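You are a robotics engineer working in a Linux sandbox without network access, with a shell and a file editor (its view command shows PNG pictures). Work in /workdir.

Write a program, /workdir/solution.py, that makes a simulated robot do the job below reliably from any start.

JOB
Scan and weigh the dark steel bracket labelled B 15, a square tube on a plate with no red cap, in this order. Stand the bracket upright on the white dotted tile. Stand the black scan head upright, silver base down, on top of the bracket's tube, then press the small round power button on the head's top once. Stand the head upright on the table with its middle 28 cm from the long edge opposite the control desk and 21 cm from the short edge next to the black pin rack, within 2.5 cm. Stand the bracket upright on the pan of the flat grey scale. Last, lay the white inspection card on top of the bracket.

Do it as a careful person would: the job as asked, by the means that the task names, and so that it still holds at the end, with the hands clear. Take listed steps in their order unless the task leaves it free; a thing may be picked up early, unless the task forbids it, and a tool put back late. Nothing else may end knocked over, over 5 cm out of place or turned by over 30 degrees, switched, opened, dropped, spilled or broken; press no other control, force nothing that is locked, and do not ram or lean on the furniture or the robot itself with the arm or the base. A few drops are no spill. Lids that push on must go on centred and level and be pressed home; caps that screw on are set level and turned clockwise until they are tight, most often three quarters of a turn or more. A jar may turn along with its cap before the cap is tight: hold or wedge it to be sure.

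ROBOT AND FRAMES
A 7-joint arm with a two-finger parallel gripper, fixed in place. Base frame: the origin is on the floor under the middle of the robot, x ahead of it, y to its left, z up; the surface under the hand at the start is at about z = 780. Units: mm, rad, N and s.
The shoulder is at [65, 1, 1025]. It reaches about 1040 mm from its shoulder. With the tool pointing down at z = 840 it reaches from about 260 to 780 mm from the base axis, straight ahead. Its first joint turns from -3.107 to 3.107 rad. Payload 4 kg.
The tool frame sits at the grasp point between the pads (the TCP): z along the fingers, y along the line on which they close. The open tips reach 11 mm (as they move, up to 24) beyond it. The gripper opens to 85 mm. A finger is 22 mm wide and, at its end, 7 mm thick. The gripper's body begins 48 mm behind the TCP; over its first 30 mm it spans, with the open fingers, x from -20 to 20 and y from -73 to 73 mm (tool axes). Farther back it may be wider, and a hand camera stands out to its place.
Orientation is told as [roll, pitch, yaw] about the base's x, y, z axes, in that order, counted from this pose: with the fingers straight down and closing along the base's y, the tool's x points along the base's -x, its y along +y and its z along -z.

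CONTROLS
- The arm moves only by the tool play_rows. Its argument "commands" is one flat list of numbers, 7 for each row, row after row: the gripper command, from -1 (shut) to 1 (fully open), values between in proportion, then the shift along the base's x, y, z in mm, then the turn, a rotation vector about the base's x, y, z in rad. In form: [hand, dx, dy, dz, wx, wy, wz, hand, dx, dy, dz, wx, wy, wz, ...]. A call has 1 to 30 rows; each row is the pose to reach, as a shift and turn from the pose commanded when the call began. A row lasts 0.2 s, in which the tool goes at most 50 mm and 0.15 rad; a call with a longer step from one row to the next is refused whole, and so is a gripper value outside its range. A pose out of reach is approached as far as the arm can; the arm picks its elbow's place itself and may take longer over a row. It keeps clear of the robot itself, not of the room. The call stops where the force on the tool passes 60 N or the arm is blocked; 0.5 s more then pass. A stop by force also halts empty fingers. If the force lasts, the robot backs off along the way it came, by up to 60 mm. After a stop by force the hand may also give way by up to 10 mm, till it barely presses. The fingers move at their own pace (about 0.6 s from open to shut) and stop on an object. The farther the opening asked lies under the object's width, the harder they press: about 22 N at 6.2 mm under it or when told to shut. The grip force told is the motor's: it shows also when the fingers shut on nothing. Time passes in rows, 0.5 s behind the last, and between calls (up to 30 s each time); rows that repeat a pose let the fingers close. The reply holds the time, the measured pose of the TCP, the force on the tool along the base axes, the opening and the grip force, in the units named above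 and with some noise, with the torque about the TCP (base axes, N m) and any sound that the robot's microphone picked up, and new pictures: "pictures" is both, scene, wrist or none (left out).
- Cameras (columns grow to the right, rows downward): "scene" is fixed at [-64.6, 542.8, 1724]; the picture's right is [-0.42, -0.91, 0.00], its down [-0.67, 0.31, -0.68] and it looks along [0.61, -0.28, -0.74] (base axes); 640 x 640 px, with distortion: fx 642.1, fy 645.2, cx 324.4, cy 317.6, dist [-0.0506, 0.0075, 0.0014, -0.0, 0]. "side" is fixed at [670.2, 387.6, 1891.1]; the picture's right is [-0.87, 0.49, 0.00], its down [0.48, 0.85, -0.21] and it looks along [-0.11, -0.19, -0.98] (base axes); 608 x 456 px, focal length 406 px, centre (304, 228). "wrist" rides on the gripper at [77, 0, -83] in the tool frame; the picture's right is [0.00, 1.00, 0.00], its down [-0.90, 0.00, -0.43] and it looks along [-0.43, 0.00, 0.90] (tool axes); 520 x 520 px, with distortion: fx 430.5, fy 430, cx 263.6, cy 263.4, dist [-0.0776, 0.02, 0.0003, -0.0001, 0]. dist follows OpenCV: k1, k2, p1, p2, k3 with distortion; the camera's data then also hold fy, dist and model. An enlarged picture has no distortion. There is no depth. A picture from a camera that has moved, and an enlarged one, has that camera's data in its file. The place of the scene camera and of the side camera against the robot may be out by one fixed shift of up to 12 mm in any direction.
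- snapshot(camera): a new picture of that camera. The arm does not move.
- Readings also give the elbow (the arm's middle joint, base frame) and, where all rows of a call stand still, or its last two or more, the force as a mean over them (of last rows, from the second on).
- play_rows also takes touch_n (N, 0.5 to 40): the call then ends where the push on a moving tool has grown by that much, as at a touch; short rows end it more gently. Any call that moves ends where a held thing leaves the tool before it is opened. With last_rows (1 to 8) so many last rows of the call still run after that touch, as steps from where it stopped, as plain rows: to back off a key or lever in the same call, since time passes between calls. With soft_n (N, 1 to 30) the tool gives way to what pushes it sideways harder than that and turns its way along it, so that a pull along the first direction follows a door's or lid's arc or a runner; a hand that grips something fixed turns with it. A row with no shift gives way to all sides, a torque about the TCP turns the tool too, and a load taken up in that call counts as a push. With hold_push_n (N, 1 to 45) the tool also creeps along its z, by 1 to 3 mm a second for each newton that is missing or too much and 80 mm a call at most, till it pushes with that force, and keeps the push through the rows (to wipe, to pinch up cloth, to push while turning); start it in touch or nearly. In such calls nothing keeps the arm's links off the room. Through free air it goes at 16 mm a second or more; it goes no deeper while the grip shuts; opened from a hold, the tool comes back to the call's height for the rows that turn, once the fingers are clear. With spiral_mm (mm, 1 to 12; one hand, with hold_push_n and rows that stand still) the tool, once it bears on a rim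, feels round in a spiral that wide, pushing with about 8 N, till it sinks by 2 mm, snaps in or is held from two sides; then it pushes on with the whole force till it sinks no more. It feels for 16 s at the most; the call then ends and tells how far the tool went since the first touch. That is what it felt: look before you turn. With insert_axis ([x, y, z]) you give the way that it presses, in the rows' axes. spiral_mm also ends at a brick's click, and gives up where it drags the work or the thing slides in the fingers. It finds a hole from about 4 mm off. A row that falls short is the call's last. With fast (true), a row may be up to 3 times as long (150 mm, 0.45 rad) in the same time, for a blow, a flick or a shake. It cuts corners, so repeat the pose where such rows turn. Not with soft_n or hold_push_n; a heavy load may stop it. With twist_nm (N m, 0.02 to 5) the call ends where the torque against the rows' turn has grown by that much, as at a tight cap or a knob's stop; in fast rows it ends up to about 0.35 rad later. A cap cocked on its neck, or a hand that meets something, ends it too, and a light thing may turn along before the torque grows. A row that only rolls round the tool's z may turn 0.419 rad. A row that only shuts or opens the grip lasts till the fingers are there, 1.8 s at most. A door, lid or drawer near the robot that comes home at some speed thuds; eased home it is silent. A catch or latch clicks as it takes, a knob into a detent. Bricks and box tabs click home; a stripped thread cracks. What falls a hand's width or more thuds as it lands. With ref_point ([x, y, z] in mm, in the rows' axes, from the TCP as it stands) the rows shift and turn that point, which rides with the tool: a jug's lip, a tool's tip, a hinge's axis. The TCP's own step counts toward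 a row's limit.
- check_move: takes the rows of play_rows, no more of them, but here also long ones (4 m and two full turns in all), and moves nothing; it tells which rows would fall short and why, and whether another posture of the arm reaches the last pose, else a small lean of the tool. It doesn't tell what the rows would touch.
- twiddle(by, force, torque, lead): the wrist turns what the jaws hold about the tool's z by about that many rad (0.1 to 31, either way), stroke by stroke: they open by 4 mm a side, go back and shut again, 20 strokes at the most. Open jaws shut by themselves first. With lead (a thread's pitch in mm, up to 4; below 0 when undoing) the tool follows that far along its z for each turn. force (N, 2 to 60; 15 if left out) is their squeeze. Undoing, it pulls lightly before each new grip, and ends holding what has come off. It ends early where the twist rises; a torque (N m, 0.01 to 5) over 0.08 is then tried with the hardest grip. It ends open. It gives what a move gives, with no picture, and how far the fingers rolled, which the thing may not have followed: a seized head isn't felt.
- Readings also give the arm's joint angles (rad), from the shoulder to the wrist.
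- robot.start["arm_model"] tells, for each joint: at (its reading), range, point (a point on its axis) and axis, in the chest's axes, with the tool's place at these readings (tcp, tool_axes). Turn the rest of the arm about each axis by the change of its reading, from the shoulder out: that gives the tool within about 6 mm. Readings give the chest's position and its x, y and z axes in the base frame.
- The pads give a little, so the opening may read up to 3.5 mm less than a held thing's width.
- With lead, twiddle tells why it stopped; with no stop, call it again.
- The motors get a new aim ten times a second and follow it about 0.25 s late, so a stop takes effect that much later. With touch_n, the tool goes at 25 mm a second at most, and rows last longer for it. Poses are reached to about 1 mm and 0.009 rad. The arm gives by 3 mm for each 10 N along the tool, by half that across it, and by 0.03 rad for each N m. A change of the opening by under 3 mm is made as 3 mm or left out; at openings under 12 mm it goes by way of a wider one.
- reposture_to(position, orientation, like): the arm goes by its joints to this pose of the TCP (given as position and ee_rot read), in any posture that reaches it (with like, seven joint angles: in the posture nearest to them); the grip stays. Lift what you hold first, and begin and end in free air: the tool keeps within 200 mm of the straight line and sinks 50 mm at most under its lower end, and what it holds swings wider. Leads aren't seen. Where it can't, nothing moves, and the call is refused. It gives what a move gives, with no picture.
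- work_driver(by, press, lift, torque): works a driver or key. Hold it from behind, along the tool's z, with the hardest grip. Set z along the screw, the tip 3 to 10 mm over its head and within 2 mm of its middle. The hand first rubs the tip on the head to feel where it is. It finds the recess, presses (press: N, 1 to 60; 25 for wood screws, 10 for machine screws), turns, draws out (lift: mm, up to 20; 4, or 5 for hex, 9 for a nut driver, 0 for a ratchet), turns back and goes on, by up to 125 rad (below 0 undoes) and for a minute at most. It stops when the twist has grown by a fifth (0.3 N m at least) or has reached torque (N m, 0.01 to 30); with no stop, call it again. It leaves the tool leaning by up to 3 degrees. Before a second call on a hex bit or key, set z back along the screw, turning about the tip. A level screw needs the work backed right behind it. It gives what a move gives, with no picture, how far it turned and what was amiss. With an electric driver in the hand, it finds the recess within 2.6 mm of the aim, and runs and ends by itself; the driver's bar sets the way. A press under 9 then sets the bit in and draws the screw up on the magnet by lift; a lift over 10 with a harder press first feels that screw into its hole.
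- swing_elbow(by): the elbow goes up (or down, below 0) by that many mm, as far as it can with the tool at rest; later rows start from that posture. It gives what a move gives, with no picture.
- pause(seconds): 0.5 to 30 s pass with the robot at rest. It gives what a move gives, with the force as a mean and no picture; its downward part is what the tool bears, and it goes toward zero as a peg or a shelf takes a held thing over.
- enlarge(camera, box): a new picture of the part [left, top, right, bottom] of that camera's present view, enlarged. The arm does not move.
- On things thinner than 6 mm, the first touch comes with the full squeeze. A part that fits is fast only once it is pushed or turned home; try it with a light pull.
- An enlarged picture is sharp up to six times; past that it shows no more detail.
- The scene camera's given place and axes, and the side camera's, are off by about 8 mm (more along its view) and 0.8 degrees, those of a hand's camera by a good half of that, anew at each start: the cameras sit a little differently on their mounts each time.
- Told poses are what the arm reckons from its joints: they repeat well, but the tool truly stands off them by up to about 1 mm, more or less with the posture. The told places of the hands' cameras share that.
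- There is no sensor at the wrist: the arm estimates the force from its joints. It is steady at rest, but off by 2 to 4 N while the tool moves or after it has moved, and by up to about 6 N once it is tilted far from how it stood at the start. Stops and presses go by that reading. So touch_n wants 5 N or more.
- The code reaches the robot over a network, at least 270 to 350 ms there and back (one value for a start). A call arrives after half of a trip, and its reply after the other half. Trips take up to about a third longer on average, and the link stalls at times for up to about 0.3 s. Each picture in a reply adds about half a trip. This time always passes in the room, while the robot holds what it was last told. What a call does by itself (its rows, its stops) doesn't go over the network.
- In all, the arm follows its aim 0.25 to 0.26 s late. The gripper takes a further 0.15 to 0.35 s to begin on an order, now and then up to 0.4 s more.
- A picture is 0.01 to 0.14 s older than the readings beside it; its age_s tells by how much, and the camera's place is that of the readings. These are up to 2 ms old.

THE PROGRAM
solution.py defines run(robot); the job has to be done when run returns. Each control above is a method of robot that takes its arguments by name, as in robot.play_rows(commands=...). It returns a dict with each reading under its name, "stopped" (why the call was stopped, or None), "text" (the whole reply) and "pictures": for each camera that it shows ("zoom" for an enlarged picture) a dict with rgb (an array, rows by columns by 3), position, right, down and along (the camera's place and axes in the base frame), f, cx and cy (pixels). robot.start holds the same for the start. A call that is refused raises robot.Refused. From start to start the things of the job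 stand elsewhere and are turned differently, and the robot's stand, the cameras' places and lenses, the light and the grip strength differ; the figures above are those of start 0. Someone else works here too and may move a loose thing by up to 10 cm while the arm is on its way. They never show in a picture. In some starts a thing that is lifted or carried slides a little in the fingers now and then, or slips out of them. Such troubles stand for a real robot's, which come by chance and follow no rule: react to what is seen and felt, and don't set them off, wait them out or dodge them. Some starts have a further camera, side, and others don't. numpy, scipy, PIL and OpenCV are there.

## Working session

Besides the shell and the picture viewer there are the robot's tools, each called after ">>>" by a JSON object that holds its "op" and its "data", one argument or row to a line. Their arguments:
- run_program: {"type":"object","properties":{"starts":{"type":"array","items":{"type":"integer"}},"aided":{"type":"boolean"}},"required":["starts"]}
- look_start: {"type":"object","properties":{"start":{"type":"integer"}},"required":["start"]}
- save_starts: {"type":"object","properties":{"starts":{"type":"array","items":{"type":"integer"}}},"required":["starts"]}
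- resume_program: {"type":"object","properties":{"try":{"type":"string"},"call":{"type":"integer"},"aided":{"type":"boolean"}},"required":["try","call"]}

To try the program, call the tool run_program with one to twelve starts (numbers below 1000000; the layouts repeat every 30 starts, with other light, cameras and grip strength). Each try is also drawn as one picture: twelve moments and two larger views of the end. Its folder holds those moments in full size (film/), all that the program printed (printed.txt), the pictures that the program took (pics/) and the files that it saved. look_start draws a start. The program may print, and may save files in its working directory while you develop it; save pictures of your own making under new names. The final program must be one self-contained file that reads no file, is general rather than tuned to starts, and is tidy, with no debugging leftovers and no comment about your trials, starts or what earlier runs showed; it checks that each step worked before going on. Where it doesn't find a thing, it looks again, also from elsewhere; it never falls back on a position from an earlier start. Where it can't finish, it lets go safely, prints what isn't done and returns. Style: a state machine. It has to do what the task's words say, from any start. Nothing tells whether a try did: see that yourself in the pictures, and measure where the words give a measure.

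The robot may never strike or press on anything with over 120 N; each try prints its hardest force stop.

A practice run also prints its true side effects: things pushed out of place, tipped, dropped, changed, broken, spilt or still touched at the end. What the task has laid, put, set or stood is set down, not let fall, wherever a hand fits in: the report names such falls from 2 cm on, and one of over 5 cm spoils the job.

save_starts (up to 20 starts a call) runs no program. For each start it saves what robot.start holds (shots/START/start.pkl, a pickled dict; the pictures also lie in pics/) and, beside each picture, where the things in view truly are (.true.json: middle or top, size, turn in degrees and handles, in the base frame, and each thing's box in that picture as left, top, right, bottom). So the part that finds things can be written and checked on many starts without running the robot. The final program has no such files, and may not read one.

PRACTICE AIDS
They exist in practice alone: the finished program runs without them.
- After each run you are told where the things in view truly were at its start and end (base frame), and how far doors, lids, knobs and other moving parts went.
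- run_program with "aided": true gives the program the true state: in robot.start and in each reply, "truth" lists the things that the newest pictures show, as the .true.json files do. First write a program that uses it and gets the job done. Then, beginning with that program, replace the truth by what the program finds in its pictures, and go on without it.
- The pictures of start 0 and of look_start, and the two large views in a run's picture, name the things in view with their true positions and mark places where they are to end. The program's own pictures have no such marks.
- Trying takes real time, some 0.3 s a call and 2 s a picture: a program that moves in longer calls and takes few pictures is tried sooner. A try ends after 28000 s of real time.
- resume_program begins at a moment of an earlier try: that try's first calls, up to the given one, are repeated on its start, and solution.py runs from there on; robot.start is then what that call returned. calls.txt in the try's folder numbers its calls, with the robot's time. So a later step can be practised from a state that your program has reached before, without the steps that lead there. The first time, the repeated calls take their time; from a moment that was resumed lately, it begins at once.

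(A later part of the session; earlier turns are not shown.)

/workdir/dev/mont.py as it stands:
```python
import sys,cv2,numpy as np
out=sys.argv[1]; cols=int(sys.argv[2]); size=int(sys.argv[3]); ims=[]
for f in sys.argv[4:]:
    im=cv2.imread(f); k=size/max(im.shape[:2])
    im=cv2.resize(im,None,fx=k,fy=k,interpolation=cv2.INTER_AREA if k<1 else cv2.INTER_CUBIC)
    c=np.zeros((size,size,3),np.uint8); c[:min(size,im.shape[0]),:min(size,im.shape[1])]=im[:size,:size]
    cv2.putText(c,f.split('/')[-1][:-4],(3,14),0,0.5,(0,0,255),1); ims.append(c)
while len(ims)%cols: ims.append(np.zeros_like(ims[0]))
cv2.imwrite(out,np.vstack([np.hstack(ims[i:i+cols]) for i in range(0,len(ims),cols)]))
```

```bash
cd /workdir; head -270 runs/011_start0/printed.txt | cut -c1-230
```

```text
STATE survey cpu 0
   . 1 snapshot {'camera': 'scene'}
  SEE scan head 0.75 [647.5  21.8 780. ] -90 err [ -8.5 -12.2   0. ] -0.3
  PLAN 0.9 [2.84] None cpu 0.0
   . 2 6s play 12  p[610.1, 33.9, 1135.6] F[-3.7, 1.8, -0.4] T[-0.21, -0.73, 0.31] op 85.3 0.0 q 2.7 -0.7 1.9 1.0 0.8 1.7 2.4   [near clamp arm -0.3]
   . 3 snapshot {'camera': 'wrist'} [near clamp arm -0.3]
  SEE scan head 0.55 [654.6  36.2 780. ] -92 err [-1.4  2.2  0. ] -2.4
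   . 4 snapshot {'camera': 'scene'} [near clamp arm -0.3]
  SEE bracket 0.82 [347.5  40.1 780. ] -13 err [-11.5 -10.9   0. ] -0.7
  PLAN 0.0 [0.14] None cpu 0.0
   . 5 14s play 26  p[416.6, 44.4, 1081.1] F[-0.3, 0.2, 0.1] T[0.09, -0.29, -0.02] op 85.3 0.0 q 2.7 -0.3 2.4 1.5 0.2 1.6 0.2  
   . 6 16s play 6  p[386.1, 45.5, 1072.2] F[2.4, 1.6, -0.4] T[-0.28, 0.13, 0.02] op 85.3 0.0 q 2.6 -0.2 2.4 1.6 0.1 1.5 -0.1  
   . 7 snapshot {'camera': 'wrist'}
  SEE bracket 0.66 [358.7  48.6 780. ] -13 err [-0.3 -2.4  0. ] -0.5
   . 8 snapshot {'camera': 'scene'}
  SEE scale 0.74 [690.7 360.7 780. ] 179 err [ -9.3 -13.3   0. ] -0.7
  PLAN 1.7 [0.52] [ 0.5  0.8 -0.   0.7 -0.   1.4  0. ] cpu 0.0
   . 9 25s repo 0  p[644.6, 334.3, 1043.7] F[0.2, 0.6, -0.6] T[-0.16, 0.08, 0.15] op 85.3 0.0 q 0.5 0.8 0.0 0.7 -0.0 1.4 0.0  
   . 10 snapshot {'camera': 'wrist'}
  SEE scale 0.66 [700.6 374.1 780. ] 180 err [0.6 0.1 0. ] -0.1
   . 11 snapshot {'camera': 'scene'}
  SEE card 0.96 [583.5 588.9 780. ] 147 err [ -7.5 -12.1   0. ] 0.0
  PLAN 0.0 [0.84] None cpu 0.0
   . 12 30s play 12  p[533.1, 531.8, 1029.2] F[0.0, 0.9, -0.5] T[-0.25, 0.03, -0.01] op 85.3 0.0 q 0.8 0.8 -0.0 0.7 0.0 1.3 -0.0  
   . 13 snapshot {'camera': 'wrist'}
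  SEE card 0.57 [593.7 600.  780. ] 147 err [ 2.7 -1.   0. ] 0.4
   . 14 snapshot {'camera': 'scene'}
  SEE tile 0.93 [382.7 417.6 780. ] -178 err [ -9.3 -11.4   0. ] -0.4
  PLAN 0.3 [0.11] None cpu 0.0
   . 15 35s play 13  p[421.2, 422.0, 1045.2] F[1.6, 1.7, 0.0] T[-0.18, 0.2, 0.2] op 85.3 0.1 q 0.8 0.7 0.0 0.8 -0.1 1.7 -0.7  
   . 16 snapshot {'camera': 'wrist'}
  SEE tile 0.90 [393.  428.1 780. ] -178 err [ 1.  -0.9  0. ] -0.4
STATE calibrate cpu 7
  PLAN 0.1 [0.91] None cpu 0.0
   . 17 39s play 12  p[454.3, 393.1, 1027.6] F[0.3, 1.7, 0.5] T[-0.23, -0.05, 0.0] op 85.3 0.0 q 0.8 0.8 -0.1 0.8 0.1 1.7 0.1  
   . 18 snapshot {'camera': 'wrist'}
  SEE tile 0.91 [392.  429.7 780. ] -178 err [-0.   0.7  0. ] -0.5
  PLAN 0.0 [-0.79] None cpu 0.0
   . 19 44s play 22  p[431.5, 438.6, 923.8] F[0.2, -0.5, 0.5] T[0.02, -0.46, 0.09] op 85.3 0.0 q 0.9 0.7 0.2 1.2 -0.3 1.2 -1.4  
   . 20 snapshot {'camera': 'wrist'}
  SEE tile 0.73 [391.  428.4 780. ] -179 err [-1.  -0.6  0. ] -0.7
  PLAN 0.0 [0.91] None cpu 0.0
   . 21 50s play 21  p[366.2, 442.5, 928.2] F[1.0, 0.5, -0.9] T[-0.11, -0.04, 0.07] op 85.3 0.1 q 0.9 0.8 -0.1 1.1 0.1 1.4 -0.1  
   . 22 snapshot {'camera': 'wrist'}
  SEE tile 0.60 [392.4 429.3 780. ] -178 err [0.4 0.3 0. ] -0.3
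  PLAN 0.0 [2.61] None cpu 0.0
   . 23 56s play 22  p[385.5, 484.8, 963.3] F[-1.3, -1.3, -1.6] T[0.12, -0.2, 0.2] op 85.3 0.1 q 0.8 0.8 -0.5 1.1 0.5 1.4 1.3  
   . 24 snapshot {'camera': 'wrist'}
  SEE tile 0.87 [390.7 428.  780. ] -179 err [-1.3 -1.   0. ] -0.5
  MOUNT [1.1 1.5 4.6] [ 0.4 -0.1 -0.6] level 780.5716536397942 err [-0.3 -0.4  0.6] -0.1
STATE measure_table cpu 8
  PLAN 0.3 [0.33] None cpu 0.0
   . 25 62s play 26  p[289.8, 527.5, 1108.1] F[1.7, -0.4, -1.1] T[0.14, 0.02, 0.17] op 85.3 0.1 q 1.1 0.7 -0.1 0.7 -0.0 1.7 -0.8  
   . 26 63s play 1  p[289.8, 527.6, 1108.0] F[1.6, -0.3, -1.2] T[0.11, 0.01, 0.17] op 85.3 0.0 q 1.1 0.7 -0.1 0.7 -0.0 1.7 -0.8  
   . 27 snapshot {'camera': 'wrist'}
  PLAN 0.0 [0.09] None cpu 0.0
   . 28 69s play 24  p[309.7, -95.6, 1107.3] F[0.2, 2.0, -2.0] T[-0.35, 0.0, -0.04] op 85.3 0.1 q 0.1 -0.0 0.4 1.7 0.1 1.6 0.4  
   . 29 snapshot {'camera': 'wrist'}
  PLAN 0.0 [1.63] None cpu 0.0
   . 30 74s play 20  p[439.3, -280.7, 1106.4] F[-0.3, 0.3, -1.7] T[-0.03, -0.26, 0.2] op 85.3 0.0 q -0.3 0.3 0.5 1.3 -0.0 1.4 2.3  
   . 31 snapshot {'camera': 'wrist'}
  TABLE [ 221.7 -277.7  780.6] -0.08814728355288569 [ 220. -290.  780.]
STATE bracket_to_tile cpu 8
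  PLAN 0.3 [0.91] None cpu 0.0
   . 32 81s play 26  p[409.1, 452.3, 1047.2] F[-0.7, 1.1, -0.7] T[-0.08, -0.31, 0.05] op 85.3 0.1 q 1.0 0.8 0.1 0.7 -0.1 1.8 0.0  
   . 33 82s play 1  p[409.0, 451.8, 1047.5] F[-1.3, 0.1, -0.1] T[0.05, -0.39, 0.09] op 85.3 0.1 q 1.0 0.8 0.1 0.7 -0.1 1.8 0.1  
   . 34 snapshot {'camera': 'wrist'}
  SEE tile 0.93 [392.4 429.  780.6] -178 err [ 0.4 -0.   0.6] 0.1
  PLAN 0.4 [59.5, 0.0, 0] None cpu 0.4
   . 35 87s play 17  p[350.3, 50.5, 1087.7] F[0.4, 1.8, -1.2] T[-0.16, -0.05, 0.17] op 85.3 0.1 q 0.4 -0.0 0.3 1.8 0.0 1.4 1.2  
   . 36 snapshot {'camera': 'wrist'}
  SEE bracket 0.58 [358.7  53.  780.6] -12 err [-0.3  2.   0.6] -0.1
   . 37 90s play 9  p[350.7, 54.7, 948.9] F[-1.3, 0.2, -0.8] T[-0.02, -0.36, 0.1] op 85.3 0.2 q 0.4 0.1 0.2 2.1 -0.0 0.9 1.2  
   . 38 snapshot {'camera': 'wrist'}
  SEE bracket 0.64 [358.5  51.4 780.6] -12 err [-0.5  0.4  0.6] -0.1
   . 39 93s play 8  p[349.9, 53.5, 878.7] F[0.3, -0.2, 0.4] T[-0.01, -0.07, 0.13] op 85.3 0.1 q 0.4 0.2 0.3 2.2 -0.1 0.7 1.3  
   . 40 97s play 13 {'touch_n': 10} p[349.7, 53.3, 828.1] F[0.4, 1.3, 0.5] T[-0.23, -0.06, 0.01] op 85.3 0.2 q 0.4 0.4 0.2 2.3 -0.2 0.5 1.4  
   . 41 99s play 4  p[349.3, 53.4, 828.6] F[-0.5, 1.7, -1.1] T[-0.18, -0.26, 0.02] op 59.9 21.5 q 0.4 0.4 0.3 2.3 -0.2 0.5 1.4  
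grip 59.9 (59.5, np.float64(0.0), 0)
   . 42 101s play 7  p[350.1, 53.1, 846.7] F[1.0, 1.2, -6.3] T[-0.41, 0.08, 0.21] op 59.9 22.7 q 0.4 0.3 0.3 2.3 -0.2 0.6 1.4   [bracket (358.0, 51.0, 833.0, -12.0, 0)]
   . 43 106s play 22  p[383.6, 430.6, 862.3] F[0.1, 0.1, -3.9] T[0.0, -0.16, -0.02] op 59.9 21.9 q 1.1 0.7 0.3 1.4 -0.2 1.0 0.6   [bracket (391.0, 429.0, 849.0, -12.0, 0)]
   . 44 110s play 14 {'touch_n': 8} p[384.3, 431.6, 844.3] F[-0.7, 1.5, -3.1] T[-0.09, -0.32, 0.02] op 59.9 21.9 q 1.1 0.7 0.3 1.5 -0.2 1.0 0.6 ["stopped in row 13: the force on the tool changed by as much as was asked; the comman
put True [ 0.5  0.8 -0.3] 59.9
   . 45 112s play 4  p[383.8, 430.8, 844.4] F[0.1, 1.5, -0.8] T[-0.16, -0.21, 0.02] op 85.3 0.1 q 1.1 0.7 0.3 1.5 -0.2 1.0 0.6  
   . 46 114s play 9  p[384.3, 431.1, 899.8] F[-0.4, 1.0, -2.9] T[-0.15, -0.19, 0.1] op 85.3 0.2 q 1.1 0.7 0.3 1.4 -0.2 1.1 0.6  
   . 47 117s play 10  p[383.5, 430.5, 1064.1] F[-0.2, -0.8, -2.1] T[0.09, -0.06, -0.03] op 85.3 0.0 q 1.1 0.6 0.3 1.0 -0.1 1.6 0.5  
   . 48 snapshot {'camera': 'wrist'}
  SEE bracket 0.61 [391.5 430.6 796.6] -12 err [-0.5  1.6  0.6] -0.1
STATE head_to_bracket cpu 9
  PLAN 1.6 [74.0, 0.0, 70] [-0.7  0.8 -0.5  0.7 -0.3  1.8 -1.4] cpu 0.4
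   . 49 125s repo 0  p[623.4, -111.0, 1115.6] F[1.1, 1.1, -2.7] T[0.01, 0.07, 0.04] op 85.3 0.1 q -0.6 0.8 -0.4 0.7 -0.3 1.8 -1.4   [near clamp arm -0.3]
   . 50 snapshot {'camera': 'wrist'} [near clamp arm -0.3]
  SEE scan head 0.82 [654.7  33.1 780.6] -90 err [-1.3 -0.9  0.6] 0.1
   . 51 128s play 9  p[655.0, -34.9, 999.8] F[-0.4, -1.2, -0.3] T[0.0, -0.14, 0.15] op 85.3 0.0 q -0.5 0.9 -0.5 0.8 -0.2 1.6 -1.4   [near clamp arm -0.3]
   . 52 snapshot {'camera': 'wrist'} [near clamp arm -0.3]
  SEE scan head 0.77 [655.6  33.9 780.6] -90 err [-0.4 -0.1  0.6] 0.3
   . 53 131s play 8  p[655.7, 5.0, 944.0] F[1.7, -0.3, 0.0] T[-0.12, -0.02, 0.29] op 85.3 0.1 q -0.5 0.9 -0.4 1.0 -0.3 1.4 -1.3   [near clamp arm -0.3]
   . 54 135s play 13 {'touch_n': 10} p[655.6, 34.1, 902.4] F[0.2, -1.2, -0.8] T[0.1, -0.33, 0.34] op 85.3 0.1 q -0.4 0.9 -0.4 1.1 -0.3 1.3 -1.3  
   . 55 137s play 4  p[655.1, 33.8, 903.6] F[2.6, 0.5, 0.2] T[0.05, 0.12, 0.35] op 74.0 22.8 q -0.4 0.9 -0.4 1.1 -0.3 1.3 -1.3  
grip 74.0 (74.0, np.float64(0.0), 70)
   . 56 140s play 7  p[656.2, 34.0, 919.4] F[1.0, 0.7, -19.1] T[0.02, -0.08, 0.41] op 74.0 21.0 q -0.4 0.9 -0.4 1.1 -0.3 1.3 -1.3   [scan head (657.0, 34.0, 884.0, -90.0, 1)]
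   . 57 146s play 26  p[394.0, 372.1, 1006.6] F[-1.5, -0.5, -17.1] T[-0.28, -0.3, -0.01] op 74.0 21.6 q 0.0 0.4 -0.6 1.8 -0.4 0.7 -1.9   [scan head (395.0, 373.0, 971.0, -90.0, 1)]
   . 58 149s play 5  p[382.5, 432.9, 1006.5] F[1.5, -1.3, -18.7] T[0.22, -0.04, 0.4] op 74.0 21.9 q 0.2 0.4 -0.6 1.7 -0.4 0.7 -2.1   [scan head (383.0, 434.0, 971.0, -90.0, 1)]
   . 59 152s play 14 {'touch_n': 8} p[383.5, 432.1, 989.6] F[-0.6, 3.2, -15.3] T[-0.25, -0.33, 0.11] op 74.0 21.5 q 0.2 0.4 -0.6 1.8 -0.4 0.6 -2.0 ["stopped in row 12: the force on the tool changed by as much as was asked; the com
put True [ 0.5 -0.4  1. ] 74.0
   . 60 155s play 4  p[383.5, 432.6, 988.8] F[-0.6, 2.0, -0.5] T[-0.32, -0.4, 0.26] op 85.3 0.1 q 0.2 0.4 -0.6 1.8 -0.4 0.6 -2.0  
   . 61 157s play 9  p[382.8, 401.1, 1033.6] F[-1.6, -1.2, -3.1] T[0.26, -0.33, -0.01] op 85.3 0.1 q 0.2 0.3 -0.6 1.8 -0.4 0.7 -2.0  
   . 62 160s play 10  p[384.0, 306.1, 1168.5] F[-0.8, 0.1, -1.4] T[-0.07, -0.28, -0.01] op 85.3 0.1 q -0.1 0.1 -0.5 1.5 -0.5 1.3 -1.9  
   . 63 snapshot {'camera': 'wrist'}
  SEE scan head 0.83 [383.2 432.5 866.6] -89 err [-0.8 -1.5  0.6] 0.8
STATE press_button cpu 11
  PLAN 0.6 [0.0, 0.26] None cpu 0.0
   . 64 163s play 8  p[403.2, 332.1, 1247.1] F[1.3, 0.6, -2.1] T[-0.12, 0.11, 0.14] op 85.3 0.1 q 0.3 0.4 -0.5 0.8 -0.0 1.8 -2.4  
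   . 65 snapshot {'camera': 'wrist'}
  SEE scan head 0.86 [383.1 432.1 866.6] -89 err [-0.9 -1.9  0.6] 0.8
   . 66 167s play 8  p[403.5, 357.2, 1152.1] F[-1.0, -1.3, -0.4] T[0.24, -0.17, 0.13] op 85.3 0.1 q 0.3 0.4 -0.6 1.2 0.0 1.5 -2.4  
   . 67 snapshot {'camera': 'wrist'}
  SEE scan head 0.84 [383.3 433.4 866.6] -89 err [-0.7 -0.6  0.6] 0.8
   . 68 170s play 4  p[403.4, 357.2, 1152.3] F[-0.9, -1.5, -0.3] T[0.26, -0.15, 0.14] op 0.0 17.7 q 0.3 0.4 -0.6 1.2 0.0 1.5 -2.4  
   . 69 173s play 11  p[402.8, 390.0, 1045.2] F[-0.1, -0.7, 1.4] T[0.06, -0.34, 0.17] op 0.0 17.6 q 0.4 0.4 -0.6 1.4 0.1 1.2 -2.4  
   . 70 178s play 22 {'touch_n': 9} p[403.3, 390.3, 1034.0] F[-0.9, -0.4, 2.6] T[-0.13, -0.21, 0.06] op 0.0 12.2 q 0.4 0.4 -0.5 1.4 0.1 1.1 -2.4 ['heard: click', "stopped in row 22: the force on the tool changed by as much as was 
press True [ 0.4  0.4 -1.6]
   . 71 181s play 12  p[402.8, 358.4, 1151.4] F[-0.9, 1.8, -0.4] T[-0.24, -0.46, 0.24] op 0.0 17.7 q 0.3 0.4 -0.5 1.2 -0.0 1.5 -2.4  
   . 72 184s play 4  p[402.8, 358.3, 1151.2] F[0.8, -0.1, -0.7] T[-0.07, -0.33, 0.31] op 85.3 0.0 q 0.3 0.4 -0.5 1.2 0.0 1.5 -2.4  
   . 73 186s play 8  p[403.7, 333.0, 1247.8] F[0.2, 1.0, -1.4] T[-0.09, 0.08, 0.11] op 85.3 0.0 q 0.4 0.4 -0.5 0.8 0.0 1.8 -2.4  
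   . 74 snapshot {'camera': 'wrist'}
  SEE scan head 0.87 [383.2 432.4 866.6] -89 err [-0.8 -1.6  0.6] 0.8
STATE head_to_table cpu 12
  PLAN 0.2 [74.0, -0.52, 0] None cpu 0.4
   . 75 190s play 8  p[386.1, 283.4, 1202.0] F[0.3, 1.3, 1.0] T[-0.32, -0.09, 0.24] op 85.3 0.0 q -0.2 0.1 -0.6 1.4 -0.5 1.4 -1.9  
   . 76 snapshot {'camera': 'wrist'}
  SEE scan head 0.84 [383.2 432.1 866.6] -89 err [-0.8 -1.9  0.6] 0.8
   . 77 193s play 9  p[382.9, 363.3, 1086.4] F[0.7, 0.4, -1.4] T[-0.07, -0.07, 0.28] op 85.3 0.1 q 0.0 0.2 -0.6 1.7 -0.5 1.0 -1.9  
   . 78 snapshot {'camera': 'wrist'}
  SEE scan head 0.72 [383.6 433.  866.6] -89 err [-0.4 -1.   0.6] 0.8
   . 79 196s play 8  p[384.7, 403.7, 1029.6] F[0.8, -0.3, 0.7] T[-0.13, -0.22, 0.18] op 85.3 0.0 q 0.2 0.3 -0.6 1.8 -0.4 0.7 -2.0  
   . 80 200s play 13 {'touch_n': 10} p[383.2, 432.8, 988.7] F[-1.3, -0.1, -1.7] T[0.07, -0.36, 0.08] op 85.3 0.0 q 0.2 0.4 -0.6 1.8 -0.4 0.6 -2.0  
   . 81 202s play 4  p[383.7, 432.9, 989.3] F[-1.1, -0.1, 1.1] T[0.02, -0.27, 0.12] op 74.0 21.3 q 0.2 0.4 -0.6 1.8 -0.4 0.6 -2.0  
grip 74.0 (74.0, np.float64(-0.5235987755982988), 0)
   . 82 205s play 7  p[383.3, 433.1, 1006.1] F[-0.5, -0.3, -18.7] T[-0.06, -0.2, 0.16] op 74.0 21.8 q 0.2 0.4 -0.6 1.7 -0.4 0.7 -2.1   [scan head (384.0, 434.0, 971.0, -89.0, 0)]
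   . 83 211s play 26  p[488.1, -7.6, 921.9] F[0.3, 0.2, -16.8] T[-0.21, -0.04, 0.22] op 74.0 21.4 q -0.8 0.5 -0.5 2.0 -0.6 0.7 -1.2   [scan head (489.0, -7.0, 886.0, -118.0, 1)]
   . 84 213s play 5  p[502.1, -68.1, 921.1] F[0.2, 2.3, -17.4] T[-0.41, -0.16, 0.15] op 74.0 21.2 q -0.9 0.5 -0.5 1.9 -0.5 0.8 -1.2   [scan head (503.0, -67.0, 886.0, -119.0, 1)]
   . 85 216s play 15 {'touch_n': 8} p[502.1, -67.8, 904.1] F[0.3, 1.1, -13.5] T[-0.36, 0.1, 0.18] op 74.0 21.1 q -0.9 0.6 -0.4 1.9 -0.5 0.8 -1.2 ["stopped in row 13: the force on the tool changed by as much as was asked; the comma
put True [0.1 0.3 1.5] 74.0
   . 86 219s play 4  p[502.3, -67.5, 902.9] F[1.0, 1.2, -2.2] T[-0.11, 0.02, 0.11] op 85.3 0.1 q -0.9 0.6 -0.4 1.9 -0.5 0.8 -1.2  
   . 87 221s play 9  p[486.5, -96.1, 947.7] F[-0.7, 3.0, -1.2] T[-0.7, -0.09, 0.03] op 85.3 0.1 q -0.9 0.5 -0.4 1.8 -0.5 1.0 -1.2  
   . 88 224s play 10  p[440.0, -178.0, 1082.3] F[0.5, 0.4, -2.5] T[0.06, -0.21, 0.33] op 85.3 0.1 q -1.1 0.4 -0.4 1.5 -0.5 1.5 -1.2  
   . 89 snapshot {'camera': 'wrist'}
  SEE scan head 0.86 [502.3 -66.7 780.6] -119 err [-1.7 -0.7  0.6] 0.0
STATE bracket_to_scale cpu 14
  PLAN 0.0 [0.53] None cpu 0.0
   . 90 231s play 26  p[627.9, 288.0, 1046.6] F[-0.6, -1.1, -0.6] T[0.09, -0.32, 0.16] op 85.3 0.1 q 0.2 0.8 -0.7 0.9 0.4 1.4 -0.4  
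   . 91 233s play 5  p[649.3, 344.3, 1043.4] F[0.0, 0.1, -1.5] T[-0.06, -0.15, 0.12] op 85.3 0.0 q 0.3 0.9 -0.7 0.7 0.6 1.5 -0.2  
   . 92 snapshot {'camera': 'wrist'}
  SEE scale 0.77 [701.2 373.2 780.6] -179 err [ 1.2 -0.8  0.6] 0.6
  PLAN 0.4 [55.0, 0.0, 0] None cpu 1.3
   . 93 239s play 15  p[317.6, 446.4, 1095.4] F[2.6, 0.4, -1.2] T[-0.17, 0.29, 0.04] op 85.3 0.1 q 0.9 0.5 -0.5 1.1 0.5 1.6 -1.6  
   . 94 snapshot {'camera': 'wrist'}
  SEE bracket 0.65 [393.9 427.2 796.6] -15 err [ 1.9 -1.8  0.6] -2.6
   . 95 242s play 9  p[355.7, 436.9, 960.3] F[-0.5, 0.1, 1.0] T[0.05, -0.2, 0.09] op 85.3 0.3 q 0.8 0.6 -0.5 1.4 0.6 1.2 -1.7  
   . 96 snapshot {'camera': 'wrist'}
  SEE bracket 0.75 [392.4 429.4 796.6] -12 err [0.4 0.4 0.6] -0.5
   . 97 245s play 8  p[370.7, 434.1, 892.7] F[-0.6, 1.9, 0.9] T[-0.27, -0.22, -0.09] op 85.3 0.0 q 0.8 0.7 -0.5 1.5 0.6 1.0 -1.8  
   . 98 248s play 13 {'touch_n': 10} p[384.6, 431.6, 844.2] F[0.1, -0.5, -1.0] T[0.04, -0.2, 0.16] op 85.3 0.0 q 0.8 0.8 -0.4 1.6 0.7 0.9 -1.8  
   . 99 250s play 4  p[384.0, 431.6, 845.1] F[-1.1, -0.3, -0.6] T[0.09, -0.3, 0.23] op 55.9 21.6 q 0.8 0.8 -0.4 1.6 0.7 0.9 -1.8  
grip 55.9 (55.0, np.float64(0.0), 0)
   . 100 252s play 7  p[384.3, 431.5, 862.6] F[2.2, 0.9, -5.8] T[-0.44, 0.28, 0.05] op 55.9 22.1 q 0.8 0.7 -0.4 1.5 0.7 1.0 -1.8   [bracket (392.0, 430.0, 849.0, -12.0, 0)]
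   . 101 257s play 19  p[692.6, 357.0, 863.9] F[-0.3, 1.2, -6.3] T[-0.33, -0.25, 0.0] op 55.9 21.7 q 0.5 1.1 -0.5 0.8 0.6 1.2 -1.1   [bracket (700.0, 355.0, 840.0, -13.0, 0)] [air supply valve 90.0]
   . 102 259s play 14 {'touch_n': 8} p[692.9, 356.9, 856.4] F[-0.7, -0.1, -4.1] T[-0.07, -0.31, 0.24] op 55.9 21.6 q 0.5 1.1 -0.5 0.8 0.6 1.2 -1.1 ["stopped in row 8: the force on the tool changed by as much as was asked; the comm
put True [ 0.1 -0.2  9.8] 55.9
   . 103 261s play 4  p[693.0, 356.9, 856.3] F[-1.1, -0.3, -2.7] T[-0.04, -0.31, 0.16] op 85.3 0.0 q 0.5 1.1 -0.5 0.8 0.6 1.2 -1.1   [air supply valve 90.0]
   . 104 264s play 8  p[678.1, 359.6, 900.1] F[1.5, 1.2, -0.1] T[-0.07, 0.14, 0.08] op 85.3 0.1 q 0.5 1.0 -0.5 0.8 0.6 1.3 -1.0   [air supply valve 90.0]
   . 105 266s play 10  p[629.3, 364.2, 1056.7] F[0.7, -0.4, -1.8] T[0.14, -0.26, 0.07] op 85.3 0.0 q 0.5 0.8 -0.5 0.7 0.6 1.5 -1.0  
   . 106 snapshot {'camera': 'wrist'}
  SEE bracket 0.74 [701.8 354.9 798.6] -12 err [ 0.8 -1.1  0.6] 0.6
STATE card_to_edge cpu 16
  PLAN 0.0 [0.84] None cpu 0.0
   . 107 271s play 15  p[538.9, 538.7, 1027.7] F[0.7, 0.9, 0.1] T[-0.01, 0.03, 0.06] op 85.3 0.1 q 0.6 0.9 -0.7 0.7 0.6 1.4 -0.2  
   . 108 snapshot {'camera': 'wrist'}
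  SEE card 0.87 [591.4 600.4 780.6] -32 err [ 0.4 -0.6  0.6] 0.6
  PLAN 3.6 [0.52, 1, -1.05, 0] [ 1.3  0.9 -1.1  1.3  1.3  1.5 -1.8] cpu 15.7
  PLAN 1.3 [1.05, -0.35] None cpu 0.9
   . 109 291s play 8  p[544.9, 551.3, 1012.9] F[1.7, -0.3, -1.8] T[-0.19, 0.13, 0.2] op 85.3 0.1 q 0.7 0.9 -0.6 0.7 0.7 1.3 -0.6  
   . 110 snapshot {'camera': 'wrist'}
  SEE card 0.76 [591.3 599.9 780.6] -32 err [ 0.3 -1.1  0.6] 0.8
   . 111 294s play 8  p[577.1, 567.1, 919.6] F[0.1, -1.1, -0.2] T[0.16, -0.06, 0.29] op 85.3 0.1 q 0.7 1.1 -0.6 0.7 0.7 1.2 -0.6  
   . 112 snapshot {'camera': 'wrist'}
  SEE card 0.91 [590.4 599.7 780.6] -32 err [-0.6 -1.3  0.6] 0.6
   . 113 297s play 4  p[577.0, 567.2, 920.1] F[0.0, -1.0, -0.3] T[0.12, -0.07, 0.29] op 34.3 0.0 q 0.7 1.1 -0.6 0.7 0.7 1.2 -0.6  
   . 114 300s play 10  p[612.3, 588.4, 817.0] F[-0.7, -0.3, -2.2] T[0.16, -0.24, 0.17] op 34.3 0.1 q 0.8 1.3 -0.5 0.5 0.7 1.1 -0.6  
   . 115 302s play 9 {'touch_n': 6} p[614.0, 588.5, 807.1] F[-0.9, 0.7, -0.2] T[-0.36, -0.29, 0.05] op 34.3 0.2 q 0.8 1.3 -0.5 0.5 0.7 1.1 -0.6 ["stopped in row 9: the force on the tool changed by as much as was asked; the command
stroke [ 60. -20.] -0.34680549445249653
   . 116 304s play 3 {'hold_push_n': 12} p[616.4, 591.2, 806.4] F[-2.6, -1.4, 8.9] T[-0.2, -0.31, 0.07] op 34.8 0.4 q 0.8 1.3 -0.5 0.4 0.7 1.1 -0.6   [card (595.0, 604.0, 781.0, 147.0, 0)]
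   . 117 308s play 20 {'hold_push_n': 12} p[491.6, 633.3, 806.1] F[6.9, -1.5, 16.0] T[-0.1, -0.09, 0.2] op 35.1 3.5 q 0.8 1.1 -0.5 0.9 0.7 0.9 -0.7   [card (476.0, 634.0, 781.0, 159.0, 0)]
   . 118 310s play 7  p[483.9, 632.0, 812.6] F[1.5, 0.7, -3.0] T[-0.05, -0.1, -0.06] op 33.2 0.1 q 0.8 1.1 -0.5 0.9 0.7 0.9 -0.6 ['stopped in row 6: the held thing left the tool; the commanded pose is now the measured one']  [card
Could not slide the card over the table's edge: a move was cut short (stopped in row 6: the held thing left the tool; the commanded pose is now the measured one).
   . 119 312s play 4  p[483.8, 631.9, 812.4] F[1.4, 1.5, -2.9] T[-0.13, -0.2, -0.09] op 85.3 0.1 q 0.8 1.1 -0.5 0.9 0.7 0.9 -0.6  
   . 120 316s play 17  p[432.1, 587.3, 1001.0] F[0.5, 1.7, -2.3] T[-0.33, -0.14, 0.25] op 85.3 0.1 q 0.8 0.8 -0.6 0.9 0.6 1.2 -0.6  
STATE card_to_edge cpu 34
  PLAN 0.0 [0.85] None cpu 0.0
   . 121 319s play 8  p[537.0, 539.0, 1027.9] F[-1.8, 0.6, -0.8] T[-0.25, -0.34, -0.04] op 85.3 0.0 q 0.6 0.9 -0.7 0.7 0.6 1.3 -0.2  
   . 122 snapshot {'camera': 'wrist'}
  SEE card 0.86 [467.1 633.5 780.6] -20 err [-0.9 -0.5  0.6] 0.6
  PLAN 3.6 [0.52, 1, -1.05, 0] [ 1.2  0.9 -1.1  1.3  1.3  1.5 -1.9] cpu 16.2
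  PLAN 0.7 [1.05, -0.17] None cpu 0.9
   . 123 339s play 8  p[453.3, 587.5, 1019.1] F[0.4, -1.1, -0.3] T[0.19, -0.09, 0.31] op 85.3 0.0 q 0.8 0.9 -0.6 0.7 0.6 1.4 -0.5  
   . 124 snapshot {'camera': 'wrist'}
  SEE card 0.85 [467.8 633.8 780.6] -20 err [-0.2 -0.2  0.6] 0.7
   . 125 342s play 8  p[475.1, 608.8, 922.5] F[0.4, 1.2, -1.9] T[-0.21, -0.17, 0.21] op 85.3 0.0 q 0.8 1.0 -0.6 0.7 0.6 1.3 -0.5  
   . 126 snapshot {'camera': 'wrist'}
  SEE card 0.86 [466.8 633.2 780.6] -20 err [-1.2 -0.8  0.6] 0.6
   . 127 345s play 4  p[475.2, 608.8, 922.9] F[0.4, 1.2, -1.9] T[-0.2, -0.17, 0.21] op 33.5 0.1 q 0.8 1.0 -0.6 0.7 0.6 1.3 -0.5  
   . 128 348s play 10  p[493.7, 629.1, 816.4] F[-0.1, 0.7, 0.0] T[-0.25, -0.21, 0.09] op 33.5 0.0 q 0.9 1.3 -0.5 0.4 0.6 1.3 -0.4  
   . 129 351s play 9 {'touch_n': 6} p[495.2, 629.6, 806.4] F[0.5, 1.2, -0.1] T[-0.34, -0.2, 0.12] op 33.5 0.1 q 0.9 1.3 -0.5 0.4 0.6 1.3 -0.4 ["stopped in row 9: the force on the tool changed by as much as was asked; the commanded
stroke [ 60. -10.] -0.23236191341129597
   . 130 352s play 3 {'hold_push_n': 12} p[496.6, 631.5, 805.6] F[-0.6, -0.1, 11.6] T[-0.41, 0.03, 0.05] op 34.3 1.0 q 0.9 1.3 -0.5 0.4 0.6 1.3 -0.4   [card (470.0, 637.0, 781.0, 159.0, 0)]
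   . 131 357s play 20 {'hold_push_n': 12} p[369.3, 668.2, 805.6] F[4.6, -2.6, 14.4] T[-0.3, -0.14, 0.31] op 35.6 2.7 q 1.0 1.2 -0.6 0.7 0.6 1.2 -0.3   [card (353.0, 660.0, 781.0, 176.0, 0)]
   . 132 358s play 7  p[364.2, 667.2, 815.6] F[0.0, 0.6, -2.3] T[-0.15, -0.05, 0.2] op 33.5 0.1 q 1.0 1.2 -0.6 0.7 0.6 1.2 -0.3 ['stopped in row 6: the held thing left the tool; the commanded pose is now the measured one']  [card 
Could not slide the card over the table's edge: a move was cut short (stopped in row 6: the held thing left the tool; the commanded pose is now the measured one).
   . 133 361s play 4  p[364.2, 667.2, 815.7] F[0.6, 0.5, -2.1] T[-0.13, 0.03, 0.23] op 85.3 0.1 q 1.0 1.2 -0.6 0.7 0.6 1.2 -0.3  
   . 134 365s play 17  p[343.8, 630.8, 1011.3] F[0.5, 0.5, -0.5] T[-0.18, 0.06, 0.01] op 85.3 0.1 q 1.0 0.9 -0.6 0.7 0.5 1.4 -0.3  
STATE card_to_edge cpu 52
  PLAN 0.0 [1.0] None cpu 0.0
   . 135 368s play 8  p[433.6, 580.8, 1034.0] F[-1.4, 0.0, -0.7] T[-0.31, -0.46, -0.01] op 85.3 0.1 q 0.8 0.9 -0.6 0.7 0.5 1.4 -0.2  
   . 136 snapshot {'camera': 'wrist'}
  SEE card 0.92 [346.  657.8 780.6] -4 err [-1.  -1.2  0.6] 0.4
  PLAN 3.4 [0.52, 1, -1.05, 0] [ 1.3  0.9 -1.1  1.2  1.3  1.5 -1.8] cpu 16.0
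  PLAN 0.7 [0.52, -0.17] None cpu 0.9
   . 137 388s play 10  p[335.3, 627.3, 1020.5] F[2.7, -0.5, -2.9] T[0.06, 0.33, 0.21] op 85.3 0.1 q 1.1 0.9 -0.5 0.7 0.5 1.4 -0.9  
   . 138 snapshot {'camera': 'wrist'}
  SEE card 0.89 [347.  657.6 780.6] -4 err [-0.  -1.4  0.6] 0.4
   . 139 391s play 8  p[356.9, 646.2, 923.7] F[0.0, 1.4, -1.0] T[-0.19, -0.19, 0.11] op 85.3 0.0 q 1.1 1.0 -0.5 0.7 0.5 1.4 -0.9  
   . 140 snapshot {'camera': 'wrist'}
  SEE card 0.81 [345.9 657.7 780.6] -3 err [-1.1 -1.3  0.6] 0.5
   . 141 394s play 4  p[357.1, 645.9, 923.6] F[-0.3, 0.9, -0.9] T[-0.14, -0.24, 0.1] op 34.0 0.1 q 1.1 1.0 -0.5 0.7 0.5 1.4 -0.9  
   . 142 397s play 10  p[375.9, 659.7, 816.8] F[-1.2, -1.1, 0.8] T[0.18, -0.37, 0.07] op 34.0 0.0 q 1.1 1.2 -0.4 0.6 0.5 1.3 -0.9  
   . 143 400s play 10 {'touch_n': 6} p[376.4, 660.5, 806.4] F[0.1, 1.0, 2.4] T[-0.42, 0.04, 0.07] op 34.0 0.4 q 1.1 1.2 -0.4 0.6 0.5 1.2 -0.9 ["stopped in row 10: the force on the tool changed by as much as was asked; the commande
stroke [ 30. -10.] -0.23236191341129597
   . 144 401s play 3 {'hold_push_n': 12} p[377.4, 661.5, 805.9] F[-1.2, -0.7, 9.6] T[-0.34, 0.03, 0.03] op 34.0 0.1 q 1.1 1.2 -0.4 0.6 0.5 1.2 -0.9   [card (349.0, 661.0, 781.0, 176.0, 0)]
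   . 145 406s play 18 {'hold_push_n': 12} p[273.6, 720.4, 805.3] F[3.7, 0.4, 13.3] T[-0.31, -0.3, 0.17] op 35.6 3.2 q 1.2 1.2 -0.4 0.6 0.6 1.2 -0.7   [card (251.0, 708.0, 781.0, -166.0, 0)]
   . 146 407s play 7  p[267.8, 718.5, 813.7] F[0.9, 0.2, -2.6] T[-0.08, -0.13, 0.24] op 34.0 0.1 q 1.2 1.2 -0.5 0.5 0.5 1.3 -0.7 ['stopped in row 5: the held thing left the tool; the commanded pose is now the measured one']  [card
Could not slide the card over the table's edge: a move was cut short (stopped in row 5: the held thing left the tool; the commanded pose is now the measured one).
   . 147 409s play 4  p[267.7, 718.7, 813.9] F[1.2, -0.1, -2.8] T[-0.02, -0.06, 0.16] op 85.3 0.0 q 1.2 1.2 -0.5 0.5 0.5 1.3 -0.7  
   . 148 414s play 17  p[239.1, 678.0, 1007.8] F[0.4, 0.4, -3.1] T[-0.24, -0.16, 0.17] op 85.3 0.1 q 1.2 0.9 -0.5 0.7 0.5 1.4 -0.7  
STATE card_to_edge cpu 70
  PLAN 0.0 [1.16] None cpu 0.0
   . 149 416s play 8  p[326.7, 613.5, 1036.2] F[0.8, -0.2, -0.2] T[0.02, -0.11, 0.1] op 85.3 0.1 q 1.0 0.8 -0.6 0.7 0.5 1.5 -0.2  
   . 150 snapshot {'camera': 'wrist'}
  SEE card 0.95 [244.2 707.1 780.6] 15 err [-0.8  0.1  0.6] -0.2
  PLAN 2.9 [0.52, 1, -1.05, 0] [ 1.3  0.9 -1.1  1.2  1.3  1.5 -1.8] cpu 13.9
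  PLAN 0.7 [0.52, -0.17] None cpu 0.3
   . 151 434s play 8  p[240.4, 673.4, 1019.8] F[0.3, 0.0, -1.4] T[-0.1, -0.21, 0.38] op 85.3 0.0 q 1.2 0.9 -0.5 0.7 0.5 1.4 -0.7  
   . 152 snapshot {'camera': 'wrist'}
  SEE card 0.86 [245.5 706.8 780.6] 15 err [ 0.5 -0.2  0.6] 0.0
   . 153 437s play 8  p[257.2, 696.7, 923.5] F[0.4, 0.4, 0.9] T[-0.22, -0.12, 0.25] op 85.3 0.1 q 1.2 1.0 -0.4 0.7 0.5 1.3 -0.7  
   . 154 snapshot {'camera': 'wrist'}
  SEE card 0.89 [244.8 706.1 780.6] 15 err [-0.2 -0.9  0.6] -0.0
   . 155 439s play 4  p[257.2, 696.7, 923.9] F[0.4, 0.5, 0.8] T[-0.24, -0.11, 0.24] op 33.5 0.1 q 1.2 1.0 -0.4 0.7 0.5 1.3 -0.7  
   . 156 442s play 10  p[273.1, 716.2, 816.2] F[0.2, 1.6, 0.0] T[-0.25, -0.05, 0.15] op 33.5 0.1 q 1.2 1.2 -0.4 0.6 0.5 1.3 -0.7  
   . 157 445s play 9 {'touch_n': 6} p[273.4, 718.0, 806.2] F[-0.3, -0.6, 0.3] T[0.17, -0.22, 0.13] op 33.5 0.2 q 1.2 1.3 -0.4 0.5 0.5 1.3 -0.7 ["stopped in row 9: the force on the tool changed by as much as was asked; the commande
stroke [ 30. -10.] -0.43236191341122776
   . 158 446s play 3 {'hold_push_n': 12} p[274.2, 719.6, 805.9] F[-3.5, -2.3, 9.5] T[0.02, -0.5, 0.03] op 34.0 0.3 q 1.2 1.3 -0.4 0.5 0.5 1.3 -0.7   [card (246.0, 710.0, 781.0, -165.0, 0)]
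   . 159 448s play 5 {'hold_push_n': 12} p[271.8, 720.2, 805.7] F[3.2, -1.2, 11.7] T[0.12, -0.04, 0.04] op 34.8 2.1 q 1.2 1.2 -0.4 0.6 0.5 1.2 -0.7  
   . 160 450s play 7  p[267.3, 718.3, 818.4] F[0.8, 0.6, -2.7] T[0.09, -0.17, 0.25] op 33.5 0.2 q 1.2 1.2 -0.4 0.5 0.5 1.3 -0.7   [card (241.0, 708.0, 781.0, -164.0, 0)]
   . 161 453s play 4  p[267.3, 718.2, 818.0] F[0.7, 0.3, -2.8] T[0.13, -0.19, 0.26] op 85.3 0.1 q 1.2 1.2 -0.4 0.5 0.5 1.3 -0.7  
   . 162 456s play 11  p[236.9, 673.6, 1020.6] F[1.6, -1.2, -0.4] T[-0.05, -0.02, 0.11] op 85.3 0.0 q 1.2 0.9 -0.4 0.7 0.5 1.4 -0.7  
   . 163 snapshot {'camera': 'wrist'}
  SEE card 0.86 [241.4 707.6 780.6] 16 err [ 0.4 -0.4  0.6] -0.2
STATE card_to_bracket cpu 86
  PLAN 2.9 [0.52, 1, -1.05, 0] [ 1.3  0.9 -1.1  1.2  1.3  1.5 -1.8] cpu 1.8
```

View /workdir/runs/011_start0/film.png

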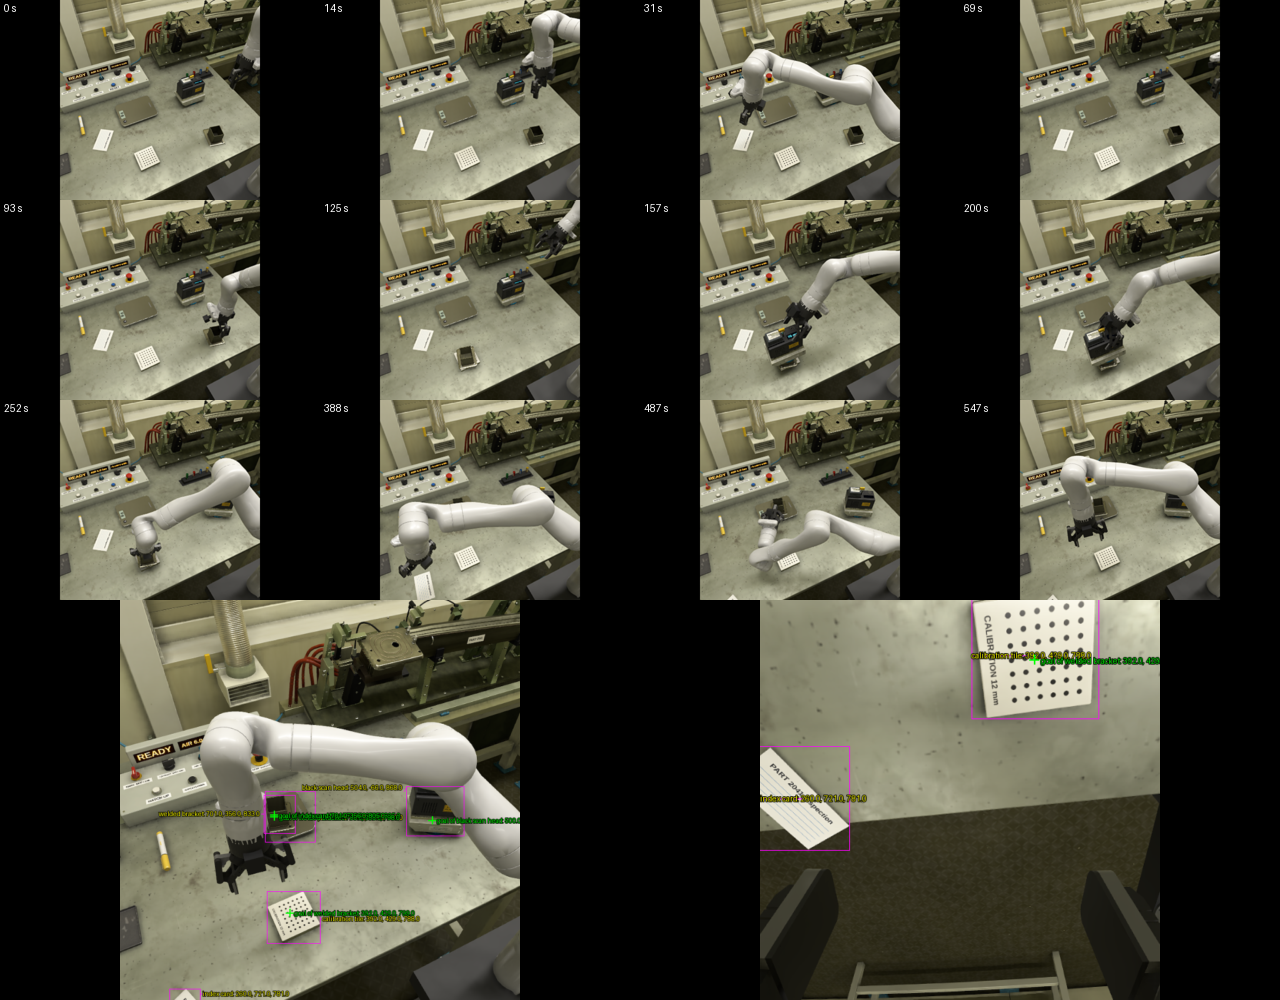

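```bash
cd /workdir; sed -n 271,296p runs/011_start0/printed.txt | sed 's/ T\[[^]]*\]//' | cut -c1-260; ls runs/011_start0/pics | grep png | tr '\n' ' '; cat runs/011_start0/pics/0*1_wrist.json | head -c 600
```

```text
   . 164 462s repo 0  p[110.1, 632.5, 1000.4] F[1.3, 2.1, -2.7] op 85.3 0.1 q 1.3 0.9 -1.0 1.2 1.3 1.5 -1.8  
   . 165 snapshot {'camera': 'wrist'}
  SEE card 0.75 [240.  707.2 780.6] -164 err [-1.  -0.8  0.6] -0.3
   . 166 465s play 9  p[129.3, 643.5, 872.0] F[0.0, 3.3, -2.6] op 85.3 0.2 q 1.5 1.0 -0.7 1.5 1.7 1.4 -2.3  
   . 167 snapshot {'camera': 'wrist'}
  SEE card 0.87 [239.2 706.9 780.6] -164 err [-1.8 -1.1  0.6] -0.3
   . 168 468s play 4  p[129.4, 643.6, 872.4] F[-0.1, 3.2, -2.7] op 30.5 0.0 q 1.5 1.0 -0.7 1.5 1.7 1.4 -2.3  
   . 169 472s play 12  p[142.0, 651.1, 782.4] F[0.2, 0.5, -1.0] op 30.5 0.2 q 1.7 1.5 -0.3 1.3 2.0 1.8 -2.7  
   . 170 475s play 12 {'touch_n': 8} p[181.1, 673.7, 782.7] F[-0.6, -0.5, -2.5] op 30.5 0.1 q 1.7 1.5 -0.3 1.3 2.0 1.7 -2.7   [card (258.0, 720.0, 781.0, -156.0, 0)]
   . 171 477s play 4  p[180.8, 673.5, 782.5] F[-0.7, -0.6, -2.5] op 0.0 17.9 q 1.7 1.5 -0.3 1.3 2.0 1.7 -2.7  
pinch 0.0
   . 172 481s play 16  p[219.8, 695.1, 893.7] F[1.4, 0.9, -4.3] op 0.0 17.9 q 1.6 1.2 -0.4 1.4 2.0 1.6 -2.5   [card (260.0, 721.0, 781.0, -155.0, 0)]
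   . 173 487s play 26  p[630.4, 394.4, 893.9] F[-0.7, 2.5, -2.7] op 0.0 17.6 q 1.0 1.3 -0.2 1.1 1.7 1.6 -2.3   [air supply valve 90.0]
   . 174 488s play 2  p[635.4, 390.4, 894.0] F[1.0, 1.9, -2.4] op 0.0 18.1 q 1.0 1.3 -0.2 1.1 1.7 1.6 -2.4   [air supply valve 90.0]
   . 175 490s play 7  p[635.9, 389.9, 879.7] F[0.8, 0.8, -1.0] op 0.0 18.0 q 1.0 1.3 -0.2 1.0 1.7 1.6 -2.4   [air supply valve 90.0]
   . 176 492s play 4  p[635.9, 389.9, 879.7] F[0.7, 0.8, -0.8] op 21.9 0.1 q 1.0 1.3 -0.2 1.1 1.7 1.6 -2.4   [air supply valve 90.0]
   . 177 495s play 11  p[583.8, 419.8, 879.3] F[2.7, 0.4, -3.0] op 21.9 0.1 q 1.1 1.3 -0.2 1.0 1.6 1.7 -2.4   [air supply valve 90.0]
   . 178 498s play 10  p[583.3, 420.9, 1060.3] F[1.0, 0.9, -0.3] op 21.9 0.1 q 1.0 1.0 -0.2 1.1 1.6 1.7 -2.1  
   . 179 500s play 4  p[583.3, 420.9, 1060.0] F[1.1, 1.2, -0.1] op 85.3 0.0 q 1.0 1.0 -0.2 1.1 1.6 1.7 -2.1  
  PLAN 0.0 [0.51] None cpu 0.1
   . 180 505s play 20  p[630.5, 321.2, 1118.3] F[1.3, 0.4, -0.6] op 85.3 0.1 q 0.2 0.8 -0.9 0.7 0.7 1.6 -0.3  
   . 181 snapshot {'camera': 'wrist'}
  SEE card 0.47 [664.6 394.4 868.6] -89 err [ 404.6 -326.6   88.6] 65.6
  PLAN 0.0 [2.01] None cpu 0.1
   . 182 510s play 20  p[612.7, 351.2, 1116.7] F[0.9, 1.0, 0.2] op 85.3 0.1 q 0.4 0.8 -1.0 0.7 0.9 1.6 1.1  
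   . 183 snapshot {'camera': 'wrist'}
000_scene.png 000_side.png 000_wrist.png 001_scene.png 004_wrist.png 005_scene.png 009_wrist.png 010_scene.png 013_wrist.png 014_scene.png 016_wrist.png 017_scene.png 019_wrist.png 022_wrist.png 025_wrist.png 028_wrist.png 031_wrist.png 035_wrist.png 038_wrist.png 041_wrist.png 045_wrist.png 048_wrist.png 050_wrist.png 064_wrist.png 067_wrist.png 069_wrist.png 084_wrist.png 086_wrist.png 089_wrist.png 097_wrist.png 100_wrist.png 102_wrist.png 116_wrist.png 119_wrist.png 122_wrist.png 124_wrist.png 136_wrist.png 138_wrist.png 141_wrist.png 143_wrist.png 154_wrist.png 157_wrist.png 159_wrist.png 170_wrist.png 173_wrist.png 175_wrist.png 186_wrist.png 189_wrist.png 191_wrist.png 200_wrist.png 203_wrist.png 205_wrist.png 220_wrist.png 222_wrist.png 223_scene.png 225_wrist.png 226_scene.png 229_wrist.png 231_wrist.png 233_wrist.png 235_wrist.png 238_wrist.png {"position": [309.1, 529.9, 1034.1], "right": [0.5081, 0.8613, -0.0006], "down": [0.713, -0.4203, 0.5613], "along": [0.4831, -0.2856, -0.8276], "f": 430.5, "cx": 263.6, "cy": 263.4, "fy": 430.0, "dist": [-0.0776, 0.02, 0.0003, -0.0001, 0], "model": "radial", "age_s": 0.022}{"position": [435.1, -192.9, 1178.1], "right": [0.9987, 0.0507, -0.0004], "down": [0.0424, -0.8305, 0.5555], "along": [0.0278, -0.5547, -0.8316], "f": 430.5, "cx": 263.6, "cy": 263.4, "fy": 430.0, "dist": [-0.0776, 0.02, 0.0003, -0.0001, 0], "model": "radial", "age_s": 0.032}
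```

```bash
cd /workdir; P=runs/011_start0/pics; python3 dev/mont.py v/m.png 3 520 $P/016_wrist.png $P/041_wrist.png $P/028_wrist.png $P/086_wrist.png $P/097_wrist.png $P/048_wrist.png
```

```text
(no output)
```

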